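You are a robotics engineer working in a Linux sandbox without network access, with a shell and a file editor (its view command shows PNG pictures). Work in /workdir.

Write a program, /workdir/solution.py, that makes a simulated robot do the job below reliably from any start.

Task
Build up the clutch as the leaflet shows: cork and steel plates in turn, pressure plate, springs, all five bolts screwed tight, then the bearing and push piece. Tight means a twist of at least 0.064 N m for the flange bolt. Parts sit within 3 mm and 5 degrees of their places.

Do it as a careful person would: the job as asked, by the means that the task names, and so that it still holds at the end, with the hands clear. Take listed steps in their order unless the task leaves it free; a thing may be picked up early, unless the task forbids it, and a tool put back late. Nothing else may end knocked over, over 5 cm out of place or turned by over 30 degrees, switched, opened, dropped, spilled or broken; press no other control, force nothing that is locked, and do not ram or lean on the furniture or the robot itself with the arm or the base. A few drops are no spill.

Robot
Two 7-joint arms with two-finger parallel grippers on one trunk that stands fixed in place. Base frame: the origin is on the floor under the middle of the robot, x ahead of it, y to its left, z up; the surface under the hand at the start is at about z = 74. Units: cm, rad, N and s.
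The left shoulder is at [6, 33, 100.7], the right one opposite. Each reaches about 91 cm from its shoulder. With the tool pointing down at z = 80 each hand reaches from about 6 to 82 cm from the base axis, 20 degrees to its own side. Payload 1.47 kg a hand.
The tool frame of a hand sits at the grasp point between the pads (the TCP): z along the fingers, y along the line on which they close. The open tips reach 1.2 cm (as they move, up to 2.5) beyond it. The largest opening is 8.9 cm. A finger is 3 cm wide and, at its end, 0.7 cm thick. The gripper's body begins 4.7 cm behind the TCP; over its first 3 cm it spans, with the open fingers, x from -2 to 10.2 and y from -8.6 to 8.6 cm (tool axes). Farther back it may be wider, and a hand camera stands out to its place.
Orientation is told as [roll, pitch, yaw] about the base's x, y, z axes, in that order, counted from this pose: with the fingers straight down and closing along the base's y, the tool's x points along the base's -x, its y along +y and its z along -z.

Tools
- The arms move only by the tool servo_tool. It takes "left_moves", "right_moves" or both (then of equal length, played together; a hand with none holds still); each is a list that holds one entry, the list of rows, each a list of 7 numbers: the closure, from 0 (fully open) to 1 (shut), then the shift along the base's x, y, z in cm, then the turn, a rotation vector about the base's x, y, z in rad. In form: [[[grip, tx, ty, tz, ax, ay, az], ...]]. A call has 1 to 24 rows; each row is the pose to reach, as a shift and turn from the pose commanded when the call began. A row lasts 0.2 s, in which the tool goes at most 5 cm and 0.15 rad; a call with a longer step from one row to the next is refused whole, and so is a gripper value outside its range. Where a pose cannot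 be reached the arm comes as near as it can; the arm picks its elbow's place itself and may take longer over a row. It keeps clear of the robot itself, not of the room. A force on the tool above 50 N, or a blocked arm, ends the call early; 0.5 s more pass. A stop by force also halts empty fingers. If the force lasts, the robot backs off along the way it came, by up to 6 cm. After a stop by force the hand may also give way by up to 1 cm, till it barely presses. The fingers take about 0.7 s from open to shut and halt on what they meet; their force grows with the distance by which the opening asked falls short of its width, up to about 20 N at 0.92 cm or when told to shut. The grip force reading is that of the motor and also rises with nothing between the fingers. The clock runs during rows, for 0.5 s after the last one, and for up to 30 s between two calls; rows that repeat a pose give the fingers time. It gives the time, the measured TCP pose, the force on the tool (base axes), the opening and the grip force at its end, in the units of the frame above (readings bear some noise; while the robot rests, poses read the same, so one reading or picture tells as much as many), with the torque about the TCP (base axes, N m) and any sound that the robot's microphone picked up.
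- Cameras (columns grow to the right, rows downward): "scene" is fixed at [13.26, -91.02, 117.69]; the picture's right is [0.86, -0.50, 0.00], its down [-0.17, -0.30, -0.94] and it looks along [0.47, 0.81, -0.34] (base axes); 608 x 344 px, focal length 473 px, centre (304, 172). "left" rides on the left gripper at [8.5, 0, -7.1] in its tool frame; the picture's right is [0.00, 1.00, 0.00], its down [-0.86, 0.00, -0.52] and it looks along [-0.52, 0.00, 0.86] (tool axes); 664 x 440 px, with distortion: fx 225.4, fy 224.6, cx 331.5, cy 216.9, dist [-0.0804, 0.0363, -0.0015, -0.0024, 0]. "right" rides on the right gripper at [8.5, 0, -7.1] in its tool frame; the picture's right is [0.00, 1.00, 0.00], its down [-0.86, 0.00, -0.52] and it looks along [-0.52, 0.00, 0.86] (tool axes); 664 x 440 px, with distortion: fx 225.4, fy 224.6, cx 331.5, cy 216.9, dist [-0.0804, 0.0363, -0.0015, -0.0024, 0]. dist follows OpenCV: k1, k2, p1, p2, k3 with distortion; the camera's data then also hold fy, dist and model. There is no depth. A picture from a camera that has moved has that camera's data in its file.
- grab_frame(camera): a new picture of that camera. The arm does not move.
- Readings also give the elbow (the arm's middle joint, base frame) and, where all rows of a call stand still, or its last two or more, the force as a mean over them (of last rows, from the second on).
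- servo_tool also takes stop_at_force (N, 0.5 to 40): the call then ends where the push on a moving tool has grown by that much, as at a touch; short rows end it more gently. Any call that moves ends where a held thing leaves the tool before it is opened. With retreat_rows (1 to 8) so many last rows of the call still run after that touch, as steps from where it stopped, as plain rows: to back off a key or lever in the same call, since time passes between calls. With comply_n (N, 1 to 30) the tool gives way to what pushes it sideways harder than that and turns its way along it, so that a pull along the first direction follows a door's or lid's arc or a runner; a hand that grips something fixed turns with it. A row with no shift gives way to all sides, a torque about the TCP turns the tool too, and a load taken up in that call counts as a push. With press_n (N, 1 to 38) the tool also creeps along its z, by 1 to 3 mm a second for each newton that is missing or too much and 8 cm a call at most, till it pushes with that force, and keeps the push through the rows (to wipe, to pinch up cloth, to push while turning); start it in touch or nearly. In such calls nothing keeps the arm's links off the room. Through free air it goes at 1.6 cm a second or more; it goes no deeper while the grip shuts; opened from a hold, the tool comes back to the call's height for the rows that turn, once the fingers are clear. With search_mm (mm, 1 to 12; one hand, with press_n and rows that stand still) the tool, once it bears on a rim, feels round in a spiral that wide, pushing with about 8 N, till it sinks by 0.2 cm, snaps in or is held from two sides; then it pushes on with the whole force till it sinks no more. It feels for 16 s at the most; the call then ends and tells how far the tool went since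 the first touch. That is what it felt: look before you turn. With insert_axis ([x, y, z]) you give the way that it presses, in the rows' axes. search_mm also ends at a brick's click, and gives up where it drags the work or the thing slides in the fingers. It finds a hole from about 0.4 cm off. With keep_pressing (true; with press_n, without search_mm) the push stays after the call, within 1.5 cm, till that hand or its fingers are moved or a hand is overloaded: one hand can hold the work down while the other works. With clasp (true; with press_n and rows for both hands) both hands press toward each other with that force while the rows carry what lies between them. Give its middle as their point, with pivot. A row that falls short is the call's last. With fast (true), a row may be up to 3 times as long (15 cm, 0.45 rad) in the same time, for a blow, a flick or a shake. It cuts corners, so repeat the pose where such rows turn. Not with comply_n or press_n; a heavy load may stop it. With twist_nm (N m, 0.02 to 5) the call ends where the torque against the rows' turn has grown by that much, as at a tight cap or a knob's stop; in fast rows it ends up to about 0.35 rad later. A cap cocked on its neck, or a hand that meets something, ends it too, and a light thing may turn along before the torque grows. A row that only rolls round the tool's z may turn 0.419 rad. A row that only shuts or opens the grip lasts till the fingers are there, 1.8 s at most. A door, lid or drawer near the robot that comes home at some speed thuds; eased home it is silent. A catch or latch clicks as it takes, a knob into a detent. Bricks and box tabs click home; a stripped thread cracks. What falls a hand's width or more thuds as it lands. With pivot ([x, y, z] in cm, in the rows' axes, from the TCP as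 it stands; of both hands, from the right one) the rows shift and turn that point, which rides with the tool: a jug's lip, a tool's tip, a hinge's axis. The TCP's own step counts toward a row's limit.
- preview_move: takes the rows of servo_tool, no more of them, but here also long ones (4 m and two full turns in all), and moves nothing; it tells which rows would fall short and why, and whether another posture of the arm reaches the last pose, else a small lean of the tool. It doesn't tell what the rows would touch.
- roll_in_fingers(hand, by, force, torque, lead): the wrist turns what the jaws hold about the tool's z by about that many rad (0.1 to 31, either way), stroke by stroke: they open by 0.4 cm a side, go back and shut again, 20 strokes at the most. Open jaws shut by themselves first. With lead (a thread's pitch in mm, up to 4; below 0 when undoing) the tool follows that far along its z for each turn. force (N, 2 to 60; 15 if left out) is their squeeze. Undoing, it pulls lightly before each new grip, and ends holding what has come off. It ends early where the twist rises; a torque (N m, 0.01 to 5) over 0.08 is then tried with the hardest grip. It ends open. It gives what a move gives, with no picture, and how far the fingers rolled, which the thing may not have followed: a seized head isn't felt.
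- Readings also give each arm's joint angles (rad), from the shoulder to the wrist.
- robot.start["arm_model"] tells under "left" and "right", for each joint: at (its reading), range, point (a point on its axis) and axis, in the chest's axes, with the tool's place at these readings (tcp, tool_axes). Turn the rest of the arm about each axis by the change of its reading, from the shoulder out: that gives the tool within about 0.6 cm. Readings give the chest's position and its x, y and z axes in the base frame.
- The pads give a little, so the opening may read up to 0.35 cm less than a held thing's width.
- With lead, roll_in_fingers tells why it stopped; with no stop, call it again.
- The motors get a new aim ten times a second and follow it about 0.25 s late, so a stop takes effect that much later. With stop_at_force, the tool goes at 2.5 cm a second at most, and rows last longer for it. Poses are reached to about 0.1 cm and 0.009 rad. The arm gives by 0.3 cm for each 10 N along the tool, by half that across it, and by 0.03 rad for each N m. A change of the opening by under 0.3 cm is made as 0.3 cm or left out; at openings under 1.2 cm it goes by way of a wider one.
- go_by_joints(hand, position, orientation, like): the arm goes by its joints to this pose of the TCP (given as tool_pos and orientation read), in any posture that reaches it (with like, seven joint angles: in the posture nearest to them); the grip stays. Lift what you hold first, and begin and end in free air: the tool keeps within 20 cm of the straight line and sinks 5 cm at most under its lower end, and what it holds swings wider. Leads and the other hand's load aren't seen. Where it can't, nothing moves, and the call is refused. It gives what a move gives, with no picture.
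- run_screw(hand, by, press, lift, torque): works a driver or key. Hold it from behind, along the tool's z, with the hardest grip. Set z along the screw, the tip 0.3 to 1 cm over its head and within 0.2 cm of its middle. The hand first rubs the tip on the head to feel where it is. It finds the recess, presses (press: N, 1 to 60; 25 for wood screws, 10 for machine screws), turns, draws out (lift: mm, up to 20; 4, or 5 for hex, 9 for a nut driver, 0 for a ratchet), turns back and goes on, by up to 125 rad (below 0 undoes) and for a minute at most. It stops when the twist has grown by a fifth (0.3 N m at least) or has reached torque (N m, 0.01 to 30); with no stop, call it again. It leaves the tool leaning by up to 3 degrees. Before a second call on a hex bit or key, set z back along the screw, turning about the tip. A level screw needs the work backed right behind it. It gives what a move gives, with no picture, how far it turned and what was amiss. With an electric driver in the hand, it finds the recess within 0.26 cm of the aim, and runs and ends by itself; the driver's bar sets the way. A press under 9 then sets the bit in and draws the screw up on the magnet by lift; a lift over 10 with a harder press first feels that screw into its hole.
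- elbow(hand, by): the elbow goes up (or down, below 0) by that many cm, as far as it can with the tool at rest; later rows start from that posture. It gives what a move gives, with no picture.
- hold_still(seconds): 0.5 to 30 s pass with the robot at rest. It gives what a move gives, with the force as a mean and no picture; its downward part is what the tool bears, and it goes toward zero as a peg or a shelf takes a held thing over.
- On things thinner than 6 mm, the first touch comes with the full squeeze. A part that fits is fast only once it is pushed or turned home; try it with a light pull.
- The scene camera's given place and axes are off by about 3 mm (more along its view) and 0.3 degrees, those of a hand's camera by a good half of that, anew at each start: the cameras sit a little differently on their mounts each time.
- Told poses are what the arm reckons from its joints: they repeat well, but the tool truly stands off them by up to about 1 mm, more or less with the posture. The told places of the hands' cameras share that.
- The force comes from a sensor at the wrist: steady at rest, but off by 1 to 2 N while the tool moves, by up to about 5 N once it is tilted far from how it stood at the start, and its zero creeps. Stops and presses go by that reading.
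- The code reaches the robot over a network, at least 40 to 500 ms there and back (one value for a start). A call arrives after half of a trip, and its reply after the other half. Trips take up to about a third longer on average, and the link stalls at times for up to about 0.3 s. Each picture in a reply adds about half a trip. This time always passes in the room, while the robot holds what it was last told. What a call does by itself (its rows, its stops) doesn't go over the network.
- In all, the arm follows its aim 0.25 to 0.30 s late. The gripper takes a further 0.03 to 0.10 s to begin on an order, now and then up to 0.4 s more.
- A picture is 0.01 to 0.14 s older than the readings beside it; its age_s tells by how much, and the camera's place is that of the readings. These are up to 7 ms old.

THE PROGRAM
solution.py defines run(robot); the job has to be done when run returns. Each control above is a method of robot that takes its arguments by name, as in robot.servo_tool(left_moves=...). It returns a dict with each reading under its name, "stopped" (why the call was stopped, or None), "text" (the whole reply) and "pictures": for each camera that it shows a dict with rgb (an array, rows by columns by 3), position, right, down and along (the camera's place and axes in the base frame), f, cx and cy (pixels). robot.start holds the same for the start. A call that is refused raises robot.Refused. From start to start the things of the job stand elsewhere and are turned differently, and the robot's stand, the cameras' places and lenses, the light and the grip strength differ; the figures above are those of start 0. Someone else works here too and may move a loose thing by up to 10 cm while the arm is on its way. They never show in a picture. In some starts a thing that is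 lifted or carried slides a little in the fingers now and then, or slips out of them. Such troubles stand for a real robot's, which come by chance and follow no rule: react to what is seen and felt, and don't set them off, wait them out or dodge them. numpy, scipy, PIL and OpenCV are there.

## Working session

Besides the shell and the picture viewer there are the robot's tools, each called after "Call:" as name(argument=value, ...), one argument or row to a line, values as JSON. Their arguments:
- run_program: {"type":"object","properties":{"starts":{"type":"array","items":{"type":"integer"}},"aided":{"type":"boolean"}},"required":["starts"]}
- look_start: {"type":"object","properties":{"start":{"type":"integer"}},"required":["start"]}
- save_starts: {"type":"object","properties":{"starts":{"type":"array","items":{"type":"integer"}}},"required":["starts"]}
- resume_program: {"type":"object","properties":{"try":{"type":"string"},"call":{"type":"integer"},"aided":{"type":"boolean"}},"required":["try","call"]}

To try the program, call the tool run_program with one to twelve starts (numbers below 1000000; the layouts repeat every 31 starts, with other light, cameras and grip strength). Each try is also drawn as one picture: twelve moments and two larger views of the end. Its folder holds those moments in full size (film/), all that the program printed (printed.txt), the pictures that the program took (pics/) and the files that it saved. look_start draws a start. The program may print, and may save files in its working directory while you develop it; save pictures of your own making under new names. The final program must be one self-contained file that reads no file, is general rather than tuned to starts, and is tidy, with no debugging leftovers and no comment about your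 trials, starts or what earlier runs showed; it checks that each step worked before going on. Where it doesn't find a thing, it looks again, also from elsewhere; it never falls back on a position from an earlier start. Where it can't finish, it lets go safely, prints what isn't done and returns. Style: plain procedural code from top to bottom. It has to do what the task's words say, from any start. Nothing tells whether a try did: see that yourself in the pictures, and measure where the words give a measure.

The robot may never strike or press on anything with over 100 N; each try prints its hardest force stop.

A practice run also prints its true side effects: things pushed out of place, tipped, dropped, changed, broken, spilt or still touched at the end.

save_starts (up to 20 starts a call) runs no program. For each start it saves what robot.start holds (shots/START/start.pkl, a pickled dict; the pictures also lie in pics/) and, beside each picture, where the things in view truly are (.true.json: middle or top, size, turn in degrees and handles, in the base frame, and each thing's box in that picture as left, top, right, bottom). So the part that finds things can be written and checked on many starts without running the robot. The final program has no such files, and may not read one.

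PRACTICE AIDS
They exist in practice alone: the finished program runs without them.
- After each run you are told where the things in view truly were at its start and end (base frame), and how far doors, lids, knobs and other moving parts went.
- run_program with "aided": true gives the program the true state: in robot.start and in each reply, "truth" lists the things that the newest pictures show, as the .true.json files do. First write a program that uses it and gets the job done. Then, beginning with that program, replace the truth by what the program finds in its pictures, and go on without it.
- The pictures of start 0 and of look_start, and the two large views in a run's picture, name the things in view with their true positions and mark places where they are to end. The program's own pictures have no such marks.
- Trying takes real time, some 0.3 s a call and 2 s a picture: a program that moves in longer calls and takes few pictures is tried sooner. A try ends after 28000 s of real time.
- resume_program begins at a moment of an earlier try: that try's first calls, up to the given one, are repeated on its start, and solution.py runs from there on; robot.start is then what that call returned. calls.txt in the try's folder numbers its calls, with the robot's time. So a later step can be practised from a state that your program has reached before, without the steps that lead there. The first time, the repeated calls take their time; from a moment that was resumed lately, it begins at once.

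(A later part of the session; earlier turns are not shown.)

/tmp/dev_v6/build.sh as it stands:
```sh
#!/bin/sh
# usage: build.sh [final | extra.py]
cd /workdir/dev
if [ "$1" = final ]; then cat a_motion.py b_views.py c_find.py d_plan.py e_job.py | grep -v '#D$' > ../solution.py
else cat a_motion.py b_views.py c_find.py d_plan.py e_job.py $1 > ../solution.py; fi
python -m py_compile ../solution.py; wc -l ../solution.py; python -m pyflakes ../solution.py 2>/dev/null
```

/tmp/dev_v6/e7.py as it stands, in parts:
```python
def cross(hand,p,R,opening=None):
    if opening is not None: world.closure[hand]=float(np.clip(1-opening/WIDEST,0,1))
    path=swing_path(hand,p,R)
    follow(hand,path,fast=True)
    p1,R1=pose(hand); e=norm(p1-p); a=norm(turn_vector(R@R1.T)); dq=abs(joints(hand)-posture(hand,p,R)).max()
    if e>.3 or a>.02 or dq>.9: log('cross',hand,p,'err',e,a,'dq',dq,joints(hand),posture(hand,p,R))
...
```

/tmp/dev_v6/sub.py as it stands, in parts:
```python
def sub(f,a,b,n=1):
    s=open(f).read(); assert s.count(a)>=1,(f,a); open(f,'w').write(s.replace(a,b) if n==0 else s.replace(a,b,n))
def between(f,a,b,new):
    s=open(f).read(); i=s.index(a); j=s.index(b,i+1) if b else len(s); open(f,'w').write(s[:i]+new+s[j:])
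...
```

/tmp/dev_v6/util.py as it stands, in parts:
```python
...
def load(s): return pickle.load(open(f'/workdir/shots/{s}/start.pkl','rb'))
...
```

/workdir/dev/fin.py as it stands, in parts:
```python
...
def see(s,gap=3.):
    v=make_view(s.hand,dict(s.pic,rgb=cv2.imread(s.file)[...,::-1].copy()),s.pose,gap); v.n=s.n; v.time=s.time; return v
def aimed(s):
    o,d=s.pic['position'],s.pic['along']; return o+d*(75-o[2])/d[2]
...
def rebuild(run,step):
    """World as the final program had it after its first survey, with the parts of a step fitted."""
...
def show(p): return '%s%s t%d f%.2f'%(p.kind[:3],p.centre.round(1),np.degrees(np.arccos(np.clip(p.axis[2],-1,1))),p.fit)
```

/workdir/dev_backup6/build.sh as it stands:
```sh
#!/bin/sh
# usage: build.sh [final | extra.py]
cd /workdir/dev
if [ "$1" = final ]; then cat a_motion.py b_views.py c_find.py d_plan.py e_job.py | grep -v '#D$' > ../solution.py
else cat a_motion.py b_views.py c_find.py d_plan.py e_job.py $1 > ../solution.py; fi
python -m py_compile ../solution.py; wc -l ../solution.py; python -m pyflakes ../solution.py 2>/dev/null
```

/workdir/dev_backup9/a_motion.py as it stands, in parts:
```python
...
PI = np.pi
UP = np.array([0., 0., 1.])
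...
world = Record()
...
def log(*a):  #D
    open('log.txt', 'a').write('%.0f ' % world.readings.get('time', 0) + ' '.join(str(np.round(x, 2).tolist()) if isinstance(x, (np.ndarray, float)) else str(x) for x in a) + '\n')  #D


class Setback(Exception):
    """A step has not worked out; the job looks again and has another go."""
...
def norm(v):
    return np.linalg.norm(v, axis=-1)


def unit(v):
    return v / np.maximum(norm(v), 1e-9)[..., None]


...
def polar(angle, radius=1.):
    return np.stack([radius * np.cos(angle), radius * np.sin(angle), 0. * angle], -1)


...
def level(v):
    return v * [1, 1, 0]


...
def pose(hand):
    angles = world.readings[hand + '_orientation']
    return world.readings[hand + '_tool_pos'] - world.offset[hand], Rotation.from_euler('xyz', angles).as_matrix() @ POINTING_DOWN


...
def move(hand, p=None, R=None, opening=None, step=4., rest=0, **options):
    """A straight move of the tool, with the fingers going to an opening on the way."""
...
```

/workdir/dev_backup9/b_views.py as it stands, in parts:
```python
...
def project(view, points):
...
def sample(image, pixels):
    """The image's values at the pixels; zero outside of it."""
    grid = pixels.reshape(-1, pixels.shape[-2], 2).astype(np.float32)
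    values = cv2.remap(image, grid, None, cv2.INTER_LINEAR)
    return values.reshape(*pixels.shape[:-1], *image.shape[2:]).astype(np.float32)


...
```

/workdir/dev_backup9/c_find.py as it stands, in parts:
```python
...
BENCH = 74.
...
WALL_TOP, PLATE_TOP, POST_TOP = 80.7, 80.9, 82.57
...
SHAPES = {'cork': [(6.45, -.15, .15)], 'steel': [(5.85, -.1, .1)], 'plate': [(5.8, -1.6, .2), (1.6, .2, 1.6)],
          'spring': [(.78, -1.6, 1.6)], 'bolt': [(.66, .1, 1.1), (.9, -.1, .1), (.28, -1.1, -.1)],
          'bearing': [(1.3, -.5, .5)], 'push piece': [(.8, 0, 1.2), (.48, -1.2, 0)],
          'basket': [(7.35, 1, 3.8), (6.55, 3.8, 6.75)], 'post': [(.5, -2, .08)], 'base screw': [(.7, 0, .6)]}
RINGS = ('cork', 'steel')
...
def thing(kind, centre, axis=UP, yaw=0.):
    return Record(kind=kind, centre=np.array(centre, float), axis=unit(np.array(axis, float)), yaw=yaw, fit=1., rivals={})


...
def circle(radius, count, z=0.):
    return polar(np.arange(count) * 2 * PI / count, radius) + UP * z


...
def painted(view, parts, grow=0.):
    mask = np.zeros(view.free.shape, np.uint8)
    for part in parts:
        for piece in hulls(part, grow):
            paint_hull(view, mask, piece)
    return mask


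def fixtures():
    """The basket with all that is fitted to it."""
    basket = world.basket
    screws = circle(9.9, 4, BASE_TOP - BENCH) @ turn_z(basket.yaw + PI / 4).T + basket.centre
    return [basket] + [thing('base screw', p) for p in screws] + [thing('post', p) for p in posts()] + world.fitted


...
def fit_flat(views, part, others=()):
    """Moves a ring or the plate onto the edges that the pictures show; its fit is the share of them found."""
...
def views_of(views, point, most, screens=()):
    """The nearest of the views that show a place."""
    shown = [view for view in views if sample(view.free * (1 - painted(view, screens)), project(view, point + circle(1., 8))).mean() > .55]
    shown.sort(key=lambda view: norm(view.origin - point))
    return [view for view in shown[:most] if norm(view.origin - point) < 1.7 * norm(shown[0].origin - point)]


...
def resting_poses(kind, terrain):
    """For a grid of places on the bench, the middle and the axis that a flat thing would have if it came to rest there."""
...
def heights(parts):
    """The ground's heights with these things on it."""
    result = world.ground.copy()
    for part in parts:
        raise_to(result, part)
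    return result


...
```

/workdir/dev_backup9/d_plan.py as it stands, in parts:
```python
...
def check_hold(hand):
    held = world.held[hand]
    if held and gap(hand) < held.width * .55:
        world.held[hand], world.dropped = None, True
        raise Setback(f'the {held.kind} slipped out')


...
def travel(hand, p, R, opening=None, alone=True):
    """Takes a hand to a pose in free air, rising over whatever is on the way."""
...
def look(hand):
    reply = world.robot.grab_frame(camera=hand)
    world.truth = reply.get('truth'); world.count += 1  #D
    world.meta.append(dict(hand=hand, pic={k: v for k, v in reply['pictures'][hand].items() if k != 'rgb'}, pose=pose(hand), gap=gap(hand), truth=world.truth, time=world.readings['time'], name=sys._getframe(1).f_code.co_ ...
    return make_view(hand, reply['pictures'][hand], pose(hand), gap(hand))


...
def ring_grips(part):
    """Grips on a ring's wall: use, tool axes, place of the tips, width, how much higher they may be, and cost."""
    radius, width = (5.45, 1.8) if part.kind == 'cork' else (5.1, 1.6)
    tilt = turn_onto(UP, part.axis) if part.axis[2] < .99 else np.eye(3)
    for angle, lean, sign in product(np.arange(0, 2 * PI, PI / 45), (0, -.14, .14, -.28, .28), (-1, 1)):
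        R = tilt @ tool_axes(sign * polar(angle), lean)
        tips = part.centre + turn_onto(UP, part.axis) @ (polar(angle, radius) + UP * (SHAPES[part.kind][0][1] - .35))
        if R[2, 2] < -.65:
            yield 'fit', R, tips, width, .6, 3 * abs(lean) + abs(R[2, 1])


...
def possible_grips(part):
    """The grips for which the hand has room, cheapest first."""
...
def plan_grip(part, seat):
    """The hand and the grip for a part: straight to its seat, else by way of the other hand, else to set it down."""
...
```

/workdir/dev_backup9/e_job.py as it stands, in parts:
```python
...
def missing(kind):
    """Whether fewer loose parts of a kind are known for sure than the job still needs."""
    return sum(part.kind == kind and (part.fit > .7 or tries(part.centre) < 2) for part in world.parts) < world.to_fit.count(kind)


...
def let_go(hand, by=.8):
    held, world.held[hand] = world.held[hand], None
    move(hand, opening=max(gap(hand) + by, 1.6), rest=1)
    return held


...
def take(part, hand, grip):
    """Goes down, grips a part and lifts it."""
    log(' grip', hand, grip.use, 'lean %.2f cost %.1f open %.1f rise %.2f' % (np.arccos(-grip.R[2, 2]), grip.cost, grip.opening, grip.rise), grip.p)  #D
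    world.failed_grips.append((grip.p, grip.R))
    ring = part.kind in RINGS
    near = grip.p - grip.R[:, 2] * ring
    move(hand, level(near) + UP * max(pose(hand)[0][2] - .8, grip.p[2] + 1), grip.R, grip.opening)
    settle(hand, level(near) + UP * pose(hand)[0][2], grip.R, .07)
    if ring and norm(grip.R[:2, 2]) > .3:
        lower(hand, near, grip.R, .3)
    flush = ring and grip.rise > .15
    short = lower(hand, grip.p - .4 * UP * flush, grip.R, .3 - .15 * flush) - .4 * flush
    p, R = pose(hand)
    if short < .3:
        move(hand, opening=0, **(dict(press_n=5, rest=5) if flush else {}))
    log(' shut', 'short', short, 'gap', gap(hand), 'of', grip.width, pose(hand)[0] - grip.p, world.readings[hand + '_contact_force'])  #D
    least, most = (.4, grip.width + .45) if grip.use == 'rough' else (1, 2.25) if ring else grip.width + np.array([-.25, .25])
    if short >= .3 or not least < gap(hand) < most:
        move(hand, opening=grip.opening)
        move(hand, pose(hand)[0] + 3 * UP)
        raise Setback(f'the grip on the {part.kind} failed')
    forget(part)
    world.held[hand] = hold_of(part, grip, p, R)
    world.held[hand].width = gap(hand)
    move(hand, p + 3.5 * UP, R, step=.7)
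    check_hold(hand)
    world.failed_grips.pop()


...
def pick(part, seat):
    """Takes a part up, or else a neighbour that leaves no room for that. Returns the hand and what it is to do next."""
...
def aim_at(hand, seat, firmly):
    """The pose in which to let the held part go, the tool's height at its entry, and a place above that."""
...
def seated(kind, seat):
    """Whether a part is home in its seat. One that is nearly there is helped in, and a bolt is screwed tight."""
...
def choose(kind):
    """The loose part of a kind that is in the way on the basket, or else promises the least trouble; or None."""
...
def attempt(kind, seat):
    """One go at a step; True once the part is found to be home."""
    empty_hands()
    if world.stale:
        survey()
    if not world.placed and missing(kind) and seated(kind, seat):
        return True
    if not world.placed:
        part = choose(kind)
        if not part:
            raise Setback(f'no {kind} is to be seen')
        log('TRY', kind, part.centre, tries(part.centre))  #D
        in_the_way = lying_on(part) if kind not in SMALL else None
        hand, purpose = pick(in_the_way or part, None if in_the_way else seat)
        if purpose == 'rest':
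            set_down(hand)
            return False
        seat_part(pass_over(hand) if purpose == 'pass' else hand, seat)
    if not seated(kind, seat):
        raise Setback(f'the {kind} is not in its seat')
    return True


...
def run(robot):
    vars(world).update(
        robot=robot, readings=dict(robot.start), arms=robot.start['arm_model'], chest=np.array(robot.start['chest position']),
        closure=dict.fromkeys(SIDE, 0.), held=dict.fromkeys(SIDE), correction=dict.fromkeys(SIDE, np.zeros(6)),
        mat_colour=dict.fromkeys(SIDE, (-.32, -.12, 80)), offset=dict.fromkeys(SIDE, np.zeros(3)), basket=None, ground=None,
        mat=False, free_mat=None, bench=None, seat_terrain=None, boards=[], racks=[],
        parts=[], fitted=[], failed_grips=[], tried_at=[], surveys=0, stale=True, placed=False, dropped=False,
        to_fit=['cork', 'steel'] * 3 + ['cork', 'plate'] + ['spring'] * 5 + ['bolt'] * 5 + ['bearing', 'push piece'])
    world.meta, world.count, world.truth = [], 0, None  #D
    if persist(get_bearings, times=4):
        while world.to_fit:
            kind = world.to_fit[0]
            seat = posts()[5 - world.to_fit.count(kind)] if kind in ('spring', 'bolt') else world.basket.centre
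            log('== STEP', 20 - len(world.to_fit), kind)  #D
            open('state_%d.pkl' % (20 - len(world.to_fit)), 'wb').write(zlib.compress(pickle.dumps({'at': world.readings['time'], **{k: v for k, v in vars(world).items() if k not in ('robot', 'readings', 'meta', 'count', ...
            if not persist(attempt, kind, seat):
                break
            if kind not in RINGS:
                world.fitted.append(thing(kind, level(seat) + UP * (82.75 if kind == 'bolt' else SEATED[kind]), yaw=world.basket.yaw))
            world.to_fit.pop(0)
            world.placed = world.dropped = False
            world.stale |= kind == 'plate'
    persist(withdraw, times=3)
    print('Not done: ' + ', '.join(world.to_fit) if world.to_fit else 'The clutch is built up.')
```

```bash
cd /workdir/dev; export OMP_NUM_THREADS=1; nproc; free -g | head -2; cat sub.py; cat > /tmp/ed1.py <<'E'
import sys; sys.path.insert(0,'/workdir/dev')
from sub import *
between(C,'def find_fallen(','# ---------------------------------------------------------------- heights over the bench','''def leaning_poses(kind):
    """Middles and axes, side by side of the basket, of a flat thing that stands on its edge and leans on the basket."""
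    side, tilt, out, aside, foot = (values.reshape(32, -1) for values in np.meshgrid(
        np.arange(32) * PI / 16, np.arange(.55, 1.3, .1), np.arange(3.5, 10, .5), np.arange(-2, 2.1, .5), (0, .8, 1.6), indexing='ij'))
    height = foot + (SHAPES[kind][0][0] - .2) * np.sin(tilt)
    centres = world.basket.centre + polar(side) * out[..., None] + polar(side + PI / 2) * aside[..., None] + UP * height[..., None]
    return centres, polar(side) * np.sin(tilt)[..., None] + UP * np.cos(tilt)[..., None]


def wall_scores(views, masks, kind, centres, axes):
    """How well the pictures show a flat thing's wall, in its colour and set off from what is beside it, in each of these poses."""
    x = unit(np.cross([0, 1, 0], axes))
    spokes = x[:, None] * circle(1, 24)[:, :1] + np.cross(axes, x)[:, None] * circle(1, 24)[:, 1:2]
    total, count = np.zeros(len(centres)), np.zeros(len(centres)) + 12
    for view, mask in zip(views, masks):
        near = norm(centres - view.origin) < 1.5 * (view.origin[2] - BENCH)
        if near.any():
            inner, wall, outer = (project(view, centres[near, None] + radius * spokes[near]) for radius in (4., 5.3, 6.5))
            contrast = [norm(sample(view.rgb, wall) - sample(view.rgb, side)) for side in ((outer,) if kind == 'plate' else (inner, outer))]
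            colour = sample(view.share['grey'], wall) + (kind == 'cork') * sample(view.share['wood'], wall)
            total[near] += (sample(mask, wall) * colour / 255 * np.minimum(np.min(contrast, 0) / 25 + .2, 1)).sum(1)
            count[near] += sample(view.free, wall).sum(1)
    return total / count * (centres[:, 2] < POST_TOP + 3)


def likely_poses(views, kind, known, centres, axes):
    """The few of a table of poses in which the pictures most nearly show a flat thing."""
    masks = [view.free * (1 - painted(view, known)) for view in views]
    scores, seeds = np.array([wall_scores(views, masks, kind, *row) for row in zip(centres, axes)]), []
    while len(seeds) < 8 and scores.max() > .2:
        best = np.unravel_index(scores.argmax(), scores.shape)
        seeds.append(thing(kind, centres[best], axes[best]))
        scores[(norm(level(centres - centres[best])) < 1.6) & (norm(axes - axes[best]) < .25)] = 0
    return seeds


def find_fallen(views, kind, known):
    """A ring or the plate that lies anyhow, on other things or on the basket, or None."""
    seeds = likely_poses(views, kind, known, *resting_poses(kind, heights(fixtures() + known)))
    seeds += likely_poses(views_of(views, world.basket.centre + 5 * UP, 5), kind, known, *leaning_poses(kind))
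    found = [fit_flat(views_of(views, seed.centre, 3), seed) for seed in seeds + [thing(kind, world.basket.centre + UP * 6.7)]]
    log('  candidates', kind, *['%s t%d f%.2f' % (part.centre.round(1), np.degrees(np.arccos(min(part.axis[2], 1))), part.fit) for part in sorted(found, key=lambda part: -part.fit)[:5]])  #D
    found = [part for part in found if part.fit > .6 and all(norm(part.centre - other.centre) > 1.5 for other in known)]
    return max(found, key=lambda part: part.fit, default=None)


''')
E
python /tmp/ed1.py; sed -n '/^def polar/,/^def /p' a_motion.py; grep -n "heights over the bench" c_find.py; cat > /tmp/t4.py <<'E'
import sys; sys.path.insert(0,'/workdir/dev')
from fin import *
import time,pickle
w,V,S=pickle.load(open('/tmp/w121.pkl','rb')); vars(world).update(w)
t=time.time();f=find_fallen(V,'cork',world.parts); print(f and show(f),time.time()-t)
world.parts.append(f)
t=time.time();f=find_fallen(V,'steel',world.parts); print(f and show(f),time.time()-t)
E
python /tmp/t4.py
```

```text
1
               total        used        free      shared  buff/cache   available
Mem:               3           0           3           0           0           3
def sub(f,a,b,n=1):
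    s=open(f).read(); assert s.count(a)>=1,(f,a); open(f,'w').write(s.replace(a,b) if n==0 else s.replace(a,b,n))
def between(f,a,b,new):
    s=open(f).read(); i=s.index(a); j=s.index(b,i+1) if b else len(s); open(f,'w').write(s[:i]+new+s[j:])
A,B,C,D,J='a_motion.py','b_views.py','c_find.py','d_plan.py','e_job.py'
def polar(angle, radius=1.):
    return np.stack([radius * np.cos(angle), radius * np.sin(angle), 0. * angle], -1)


def heading(v):
356:# ---------------------------------------------------------------- heights over the bench
  candidates cork [61.8 -9.8 78.7] t51 f0.64 [61.8 -9.4 79.3] t55 f0.63 [ 61.3 -14.9  80.6] t2 f0.51 [ 61.9 -10.2  78.3] t43 f0.51 [ 61.6 -11.   79.9] t72 f0.49
cor[61.8 -9.8 78.7] t51 f0.64 6.865239858627319
  candidates steel [ 61.1 -18.4  79.6] t48 f0.41 [ 61.3 -14.8  80.7] t0 f0.41 [ 58.4 -14.2  79.9] t45 f0.41 [ 62.1 -17.6  80. ] t48 f0.40 [87.  -6.1 82.9] t44 f0.40
None 6.771026134490967
```

```bash
cd /workdir/dev; export OMP_NUM_THREADS=1; cat > /tmp/t4.py <<'E'
import sys; sys.path.insert(0,'/workdir/dev')
from fin import *
import time,pickle,copy
w,V,S=pickle.load(open('/tmp/w121.pkl','rb')); vars(world).update(w)
kind='cork'
seeds=likely_poses(views_of(V, world.basket.centre + 5 * UP, 5), kind, world.parts, *leaning_poses(kind))
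print(len(views_of(V, world.basket.centre + 5 * UP, 5)))
for s in seeds:
    vs=views_of(V,s.centre,3)
    out=[show(s)]
    for i in range(3): fit_flat(vs,s); out.append(show(s))
    print(out)
E
python /tmp/t4.py; sed -n '/^def outline/,/^def /p' c_find.py
```

```text
5
['cor[62.  -9.9 78.7] t48 f1.00', 'cor[61.8 -9.8 78.7] t51 f0.64', 'cor[61.8 -9.8 78.7] t51 f0.63', 'cor[61.8 -9.8 78.7] t51 f0.64']
['cor[ 60.1 -11.9  80.3] t48 f1.00', 'cor[ 60.4 -12.1  80.2] t48 f0.41', 'cor[ 61.1 -11.8  80.3] t47 f0.41', 'cor[ 61.1 -11.8  80.4] t47 f0.41']
['cor[ 60.7 -11.2  80.2] t60 f1.00', 'cor[ 60.9 -10.4  80.2] t60 f0.40', 'cor[ 61.  -10.4  80.2] t60 f0.41', 'cor[ 61.  -10.5  80.2] t60 f0.38']
['cor[ 62.  -10.1  78.3] t42 f1.00', 'cor[ 61.9 -10.2  78.3] t43 f0.51', 'cor[ 61.9 -10.1  78.4] t45 f0.51', 'cor[ 61.8 -10.   78.5] t46 f0.51']
['cor[ 62.2 -10.9  78.1] t31 f1.00', 'cor[ 61.9 -10.5  78.3] t31 f0.46', 'cor[ 61.9 -10.3  78.5] t31 f0.44', 'cor[ 61.9 -10.2  78.6] t31 f0.42']
['cor[ 58.6 -13.2  80.2] t60 f1.00', 'cor[ 58.3 -12.8  80.3] t57 f0.38', 'cor[ 58.4 -12.8  80.4] t55 f0.38', 'cor[ 58.6 -12.8  80.3] t53 f0.36']
['cor[61.5 -9.1 79.4] t60 f1.00', 'cor[61.8 -9.4 79.3] t55 f0.63', 'cor[61.8 -9.6 79. ] t52 f0.83', 'cor[61.8 -9.6 79. ] t52 f0.83']
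['cor[ 61.3 -11.   79.9] t71 f1.00', 'cor[ 61.6 -11.   79.9] t72 f0.49', 'cor[ 61.7 -11.   80. ] t72 f0.44', 'cor[ 61.7 -10.9  80. ] t72 f0.45']
def outline(kind):
    """Points on a flat thing's edges, their outward directions, and their heights where they face the camera."""
    count = REPEATS[kind]
    if kind == 'plate':
        rim, hole = circle(1, 60), circle(1, 14)
        holes = (circle(POST_CIRCLE, count, .2)[:, None] + .82 * hole).reshape(-1, 3)
        points = np.r_[5.8 * rim + .2 * UP, 1.6 * rim[::3] + 1.6 * UP, holes]
        return points, np.r_[rim, rim[::3], -np.tile(hole, (count, 1))], np.r_[np.full(80, np.nan), holes[:, 2]]
    bore, outside_radius = WALL[kind]
    root, end, half = (outside_radius, 6.42, .55) if kind == 'cork' else (bore, 4.32, .35)
    rim = circle(1, 96)
    plain = abs(wrap(heading(rim), 2 * PI / count)) * root > half + .15
    outer, inner = rim[plain | (root < 5)], rim[plain | (root > 5)]
    tab = np.array([[end, -.4 * half, 0], [end, .4 * half, 0]]
                   + [[root + f * (end - root), sign * half, 0] for sign in (-1, 1) for f in (.4, .55, .7)])
    outward = np.array([[np.sign(end - root), 0, 0]] * 2 + [[0, sign, 0] for sign in (-1, 1) for _ in range(3)])
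    turns = [turn_z(2 * PI * k / count).T for k in range(count)]
    points = np.vstack([outside_radius * outer, bore * inner, *(tab @ R for R in turns)])
    _, low, high = SHAPES[kind][0]
    return points + high * UP, np.vstack([outer, -inner, *(outward @ R for R in turns)]), np.full(len(points), low)


def trace_edges(view, mask, kind, centre, R, reach):
```

```bash
cd /workdir/dev; export OMP_NUM_THREADS=1; cat > /tmp/ed2.py <<'E'
import sys; sys.path.insert(0,'/workdir/dev')
from sub import *
between(C,'def find_fallen(','# ---------------------------------------------------------------- heights over the bench','''def refit(views, part):
    """The best of some fits of a flat thing that begin a little higher or lower, steeper or flatter."""
    for _ in range(2):
        starts = [thing(part.kind, part.centre + rise * UP, part.axis + lean * level(part.axis)) for rise, lean in product((-.35, .35), (-.15, .15))]
        part = max([part] + [fit_flat(views_of(views, start.centre, 3), start) for start in starts], key=lambda other: other.fit)
    return part


def find_fallen(views, kind, known):
    """A ring or the plate that lies anyhow, on other things or on the basket, or None."""
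    seeds = likely_poses(views, kind, known, *resting_poses(kind, heights(fixtures() + known)))
    seeds += likely_poses(views_of(views, world.basket.centre + 5 * UP, 5), kind, known, *leaning_poses(kind))
    found = [fit_flat(views_of(views, seed.centre, 3), seed) for seed in seeds + [thing(kind, world.basket.centre + UP * 6.7)]]
    found.sort(key=lambda part: -part.fit)
    found = [refit(views, part) if rank < 3 and part.axis[2] < .98 else part for rank, part in enumerate(found)]
    log('  candidates', kind, *['%s t%d f%.2f' % (part.centre.round(1), np.degrees(np.arccos(min(part.axis[2], 1))), part.fit) for part in found[:5]])  #D
    taken = [other.centre for other in known] + [world.basket.centre + UP * 4.4]
    return max((part for part in found if part.fit > .6 and norm(taken - part.centre).min() > 1.5), key=lambda part: part.fit, default=None)


''')
sub(D,"""        if R[2, 2] < -.65:
            yield 'fit', R, tips, width, .6, 3 * abs(lean) + abs(R[2, 1])""","""        if R[2, 2] < -.35:
            yield 'fit', R, tips, width, .6, 3 * abs(lean) + abs(R[2, 1]) + 3 * max(R[2, 2] + .65, 0)""")
sub(D,"world.held[hand], world.dropped = None, True","world.held[hand], world.dropped = None, world.surveys")
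sub(J,"""    if not world.placed and missing(kind) and seated(kind, seat):
        return True
""","""    if not world.placed and missing(kind):
        if seated(kind, seat):
            return True
        if kind in RINGS and world.dropped and world.surveys < world.dropped + 4:
            raise Setback(f'the {kind} that fell is not to be seen')
""")
sub(J,"""            world.placed = world.dropped = False
""","""            world.placed, world.dropped = False, 0
""")
sub(J,"placed=False, dropped=False,","placed=False, dropped=0,")
E
python /tmp/ed2.py; cat > /tmp/t4.py <<'E'
import sys; sys.path.insert(0,'/workdir/dev')
from fin import *
import time,pickle
w,V,S=pickle.load(open('/tmp/w121.pkl','rb')); vars(world).update(w)
t=time.time();f=find_fallen(V,'cork',world.parts); print(f and show(f),time.time()-t)
world.parts.append(f)
st=pickle.load(open(sorted(glob.glob('/workdir/shots/*/start.pkl'))[0],'rb'))
world.arms=st['arm_model']; world.chest=np.array(st['chest position']); world.readings=dict(st); world.failed_grips=[]
G=possible_grips(f); print(len(G))
for g in G[:12]: print(g.p.round(1),g.R[:,2].round(2),g.R[:,1].round(2),round(g.cost,2),round(g.rise,2),g.opening)
t=time.time();pl=plan_grip(f,world.basket.centre); print(pl and (pl[0],pl[2],pl[1].p,pl[1].R[:,2],pl[1].cost),time.time()-t)
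E
python /tmp/t4.py; grep -n "dropped" *_*.py | grep -v x_resume | cut -c1-160; sed -n '/^def move(/,/^def /p;/^def settle(/,/^def /p' a_motion.py; grep -n "LIMIT\|CRASHES" a_motion.py
```

```text
  candidates cork [61.8 -9.6 79. ] t52 f0.83 [61.8 -9.6 79. ] t52 f0.83 [ 61.3 -14.9  80.6] t2 f0.51 [ 61.9 -10.2  78.3] t43 f0.51 [ 61.6 -11.   79.9] t72 f0.49
cor[61.8 -9.6 79. ] t52 f0.83 9.012019872665405
96
[ 59.5 -10.9  84.5] [-0.  -0.8 -0.6] [ 0.44  0.54 -0.72] 1.95 0.3 3.1
[ 59.5 -10.9  84.5] [-0.  -0.8 -0.6] [-0.44 -0.54  0.72] 1.95 0.3 3.1
[ 59.8 -11.   84.4] [-0.13 -0.75 -0.65] [-0.44 -0.54  0.72] 1.98 0.17 3.1
[ 59.8 -11.   84.4] [-0.13 -0.75 -0.65] [ 0.44  0.54 -0.72] 1.98 0.17 3.1
[ 60.1 -11.2  84.4] [-0.25 -0.69 -0.68] [-0.44 -0.54  0.72] 2.11 0.03 3.1
[ 60.1 -11.2  84.4] [-0.25 -0.69 -0.68] [ 0.44  0.54 -0.72] 2.11 0.03 3.1
[ 59.5 -10.9  84.3] [-0.  -0.8 -0.6] [ 0.44  0.54 -0.72] 2.12 0.13 2.6
[ 59.5 -10.9  84.3] [-0.  -0.8 -0.6] [-0.44 -0.54  0.72] 2.12 0.13 2.6
[ 59.8 -11.   84.3] [-0.13 -0.75 -0.65] [-0.44 -0.54  0.72] 2.15 0 2.6
[ 59.8 -11.   84.3] [-0.13 -0.75 -0.65] [ 0.44  0.54 -0.72] 2.15 0 2.6
[ 59.1 -10.8  84.5] [-0.  -0.8 -0.6] [ 0.5   0.52 -0.69] 2.24 0.46 3.1
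[ 59.1 -10.8  84.5] [-0.  -0.8 -0.6] [-0.5  -0.52  0.69] 2.24 0.46 3.1
('right', 'seat', array([ 59.46, -10.91,  84.47]), array([-0. , -0.8, -0.6]), np.float64(1.9541681152602688)) 0.29773855209350586
d_plan.py:44:        world.held[hand], world.dropped = None, world.surveys
e_job.py:66:    if 'plate' not in world.to_fit and missing(world.to_fit[0]) and (world.dropped or world.surveys % 3 == 0):
e_job.py:584:        if kind in RINGS and world.dropped and world.surveys < world.dropped + 4:
e_job.py:631:        parts=[], fitted=[], failed_grips=[], tried_at=[], surveys=0, stale=True, placed=False, dropped=0,
e_job.py:645:            world.placed, world.dropped = False, 0
def move(hand, p=None, R=None, opening=None, step=4., rest=0, **options):
    """A straight move of the tool, with the fingers going to an opening on the way."""
    p0, R0 = pose(hand)
    shift = np.zeros(3) if p is None else p - p0
    swing = np.zeros(3) if R is None else turn_vector(R @ R0.T)
    if opening is not None:
        world.closure[hand] = closure_for(opening)
    count = int(max(1, np.ceil(norm(shift) / step), np.ceil(norm(swing) / .13)))
    shares = [*np.linspace(0, 1, count + 1)[1:], *[1.] * rest]
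    return follow(hand, [(p0 + s * shift, turn(s * swing) @ R0) for s in shares], **options)


def settle(hand, p, R, within=.05):
def settle(hand, p, R, within=.05):
    """Works off what the arm has left of a move."""
    for _ in range(4):
        p0, R0 = pose(hand)
        swing = turn_vector(R @ R0.T)
        if norm(p - p0) < within and norm(swing) < .008:
            break
        gain = 1 if norm(p - p0) > .3 else .65
        move(hand, p0 + gain * (p - p0), turn(gain * swing) @ R0)


def go_by_joints(hand, p, R):
28:LIMIT, CRASHES = 3600, [0]  #D
```

```bash
cd /workdir/dev; export OMP_NUM_THREADS=1; python - <<'E'
from sub import *
sub(J,"flush = ring and grip.rise > .15","flush = ring and grip.rise > .15 and part.axis[2] > .8")
E
cat > x_drop.py <<'E'

_attempt = attempt
RNG = []
DONE = set()
def all_truth(kind):
    names = {'cork': 'cork', 'steel': 'steel', 'plate': 'pressure'}
    return ['%s t%d' % (np.round(np.array(t['centre']) - level(world.basket.centre), 1).tolist(), t['tilt']) for t in world.truth or [] if names[kind] in t['name'] and norm(level(np.array(t['centre']) - world.basket.centre)) < 15 and (t['centre'][2] > 79.7 or norm(level(np.array(t['centre']) - world.basket.centre)) > .5)]
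def attempt(kind, seat):
    step = 20 - len(world.to_fit)
    if not RNG:
        RNG.append(np.random.default_rng(int(abs(world.basket.centre[0]) * 1e4)))
    if step > 7:
        world.to_fit[1:] = []
        return True
    if step in (0, 1, 2, 3, 7) and step not in DONE and not world.stale:
        rng = RNG[0]
        part = choose(kind)
        hand, purpose = pick(part, seat)
        DONE.add(step)
        if purpose == 'seat':
            p, R, entry, hover = aim_at(hand, seat, False)
            off = polar(rng.uniform(0, 2 * PI), rng.uniform(4, 7.5))
            travel(hand, hover + off + UP * rng.uniform(0.5, 2.), R)
            let_go(hand, 2.5)
            move(hand, pose(hand)[0] + 4 * UP, rest=3)
            look(hand)
            log('DROP', kind, off, 'TRUTH', all_truth(kind))
            world.dropped = world.surveys
            raise Setback('test drop')
    return _attempt(kind, seat)
_persist = persist
def persist(step, *a, times=25):
    return _persist(step, *a, times=min(times, 7))
LIMIT = 1050
E
./build.sh x_drop.py
cat > /tmp/t5.py <<'E'
import sys; sys.path.insert(0,'/workdir/dev')
import fin
from fin import *
import pickle
fin.log=lambda *a:None
import dv; dv.log=lambda *a:None
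out=[]
for run in ['032_start121']+['032_start%d'%k for k in range(112,124) if k!=121]:
    S=rebuild(run,0)
    for s in S:
        if s.time<900 and 87.3<s.pose[0][2]<88 and norm(level(aimed(s)-world.basket.centre))<2.6:
            v=see(s,8.8); out.append((run,s.n,s.time,world.basket.centre.copy(),world.basket.yaw,v))
    pickle.dump(out,open('/tmp/into.pkl','wb'))
    print(run,len(out),flush=True)
E
nohup python /tmp/t5.py > /tmp/t5.log 2>&1 &
```

```text
2061 ../solution.py
```

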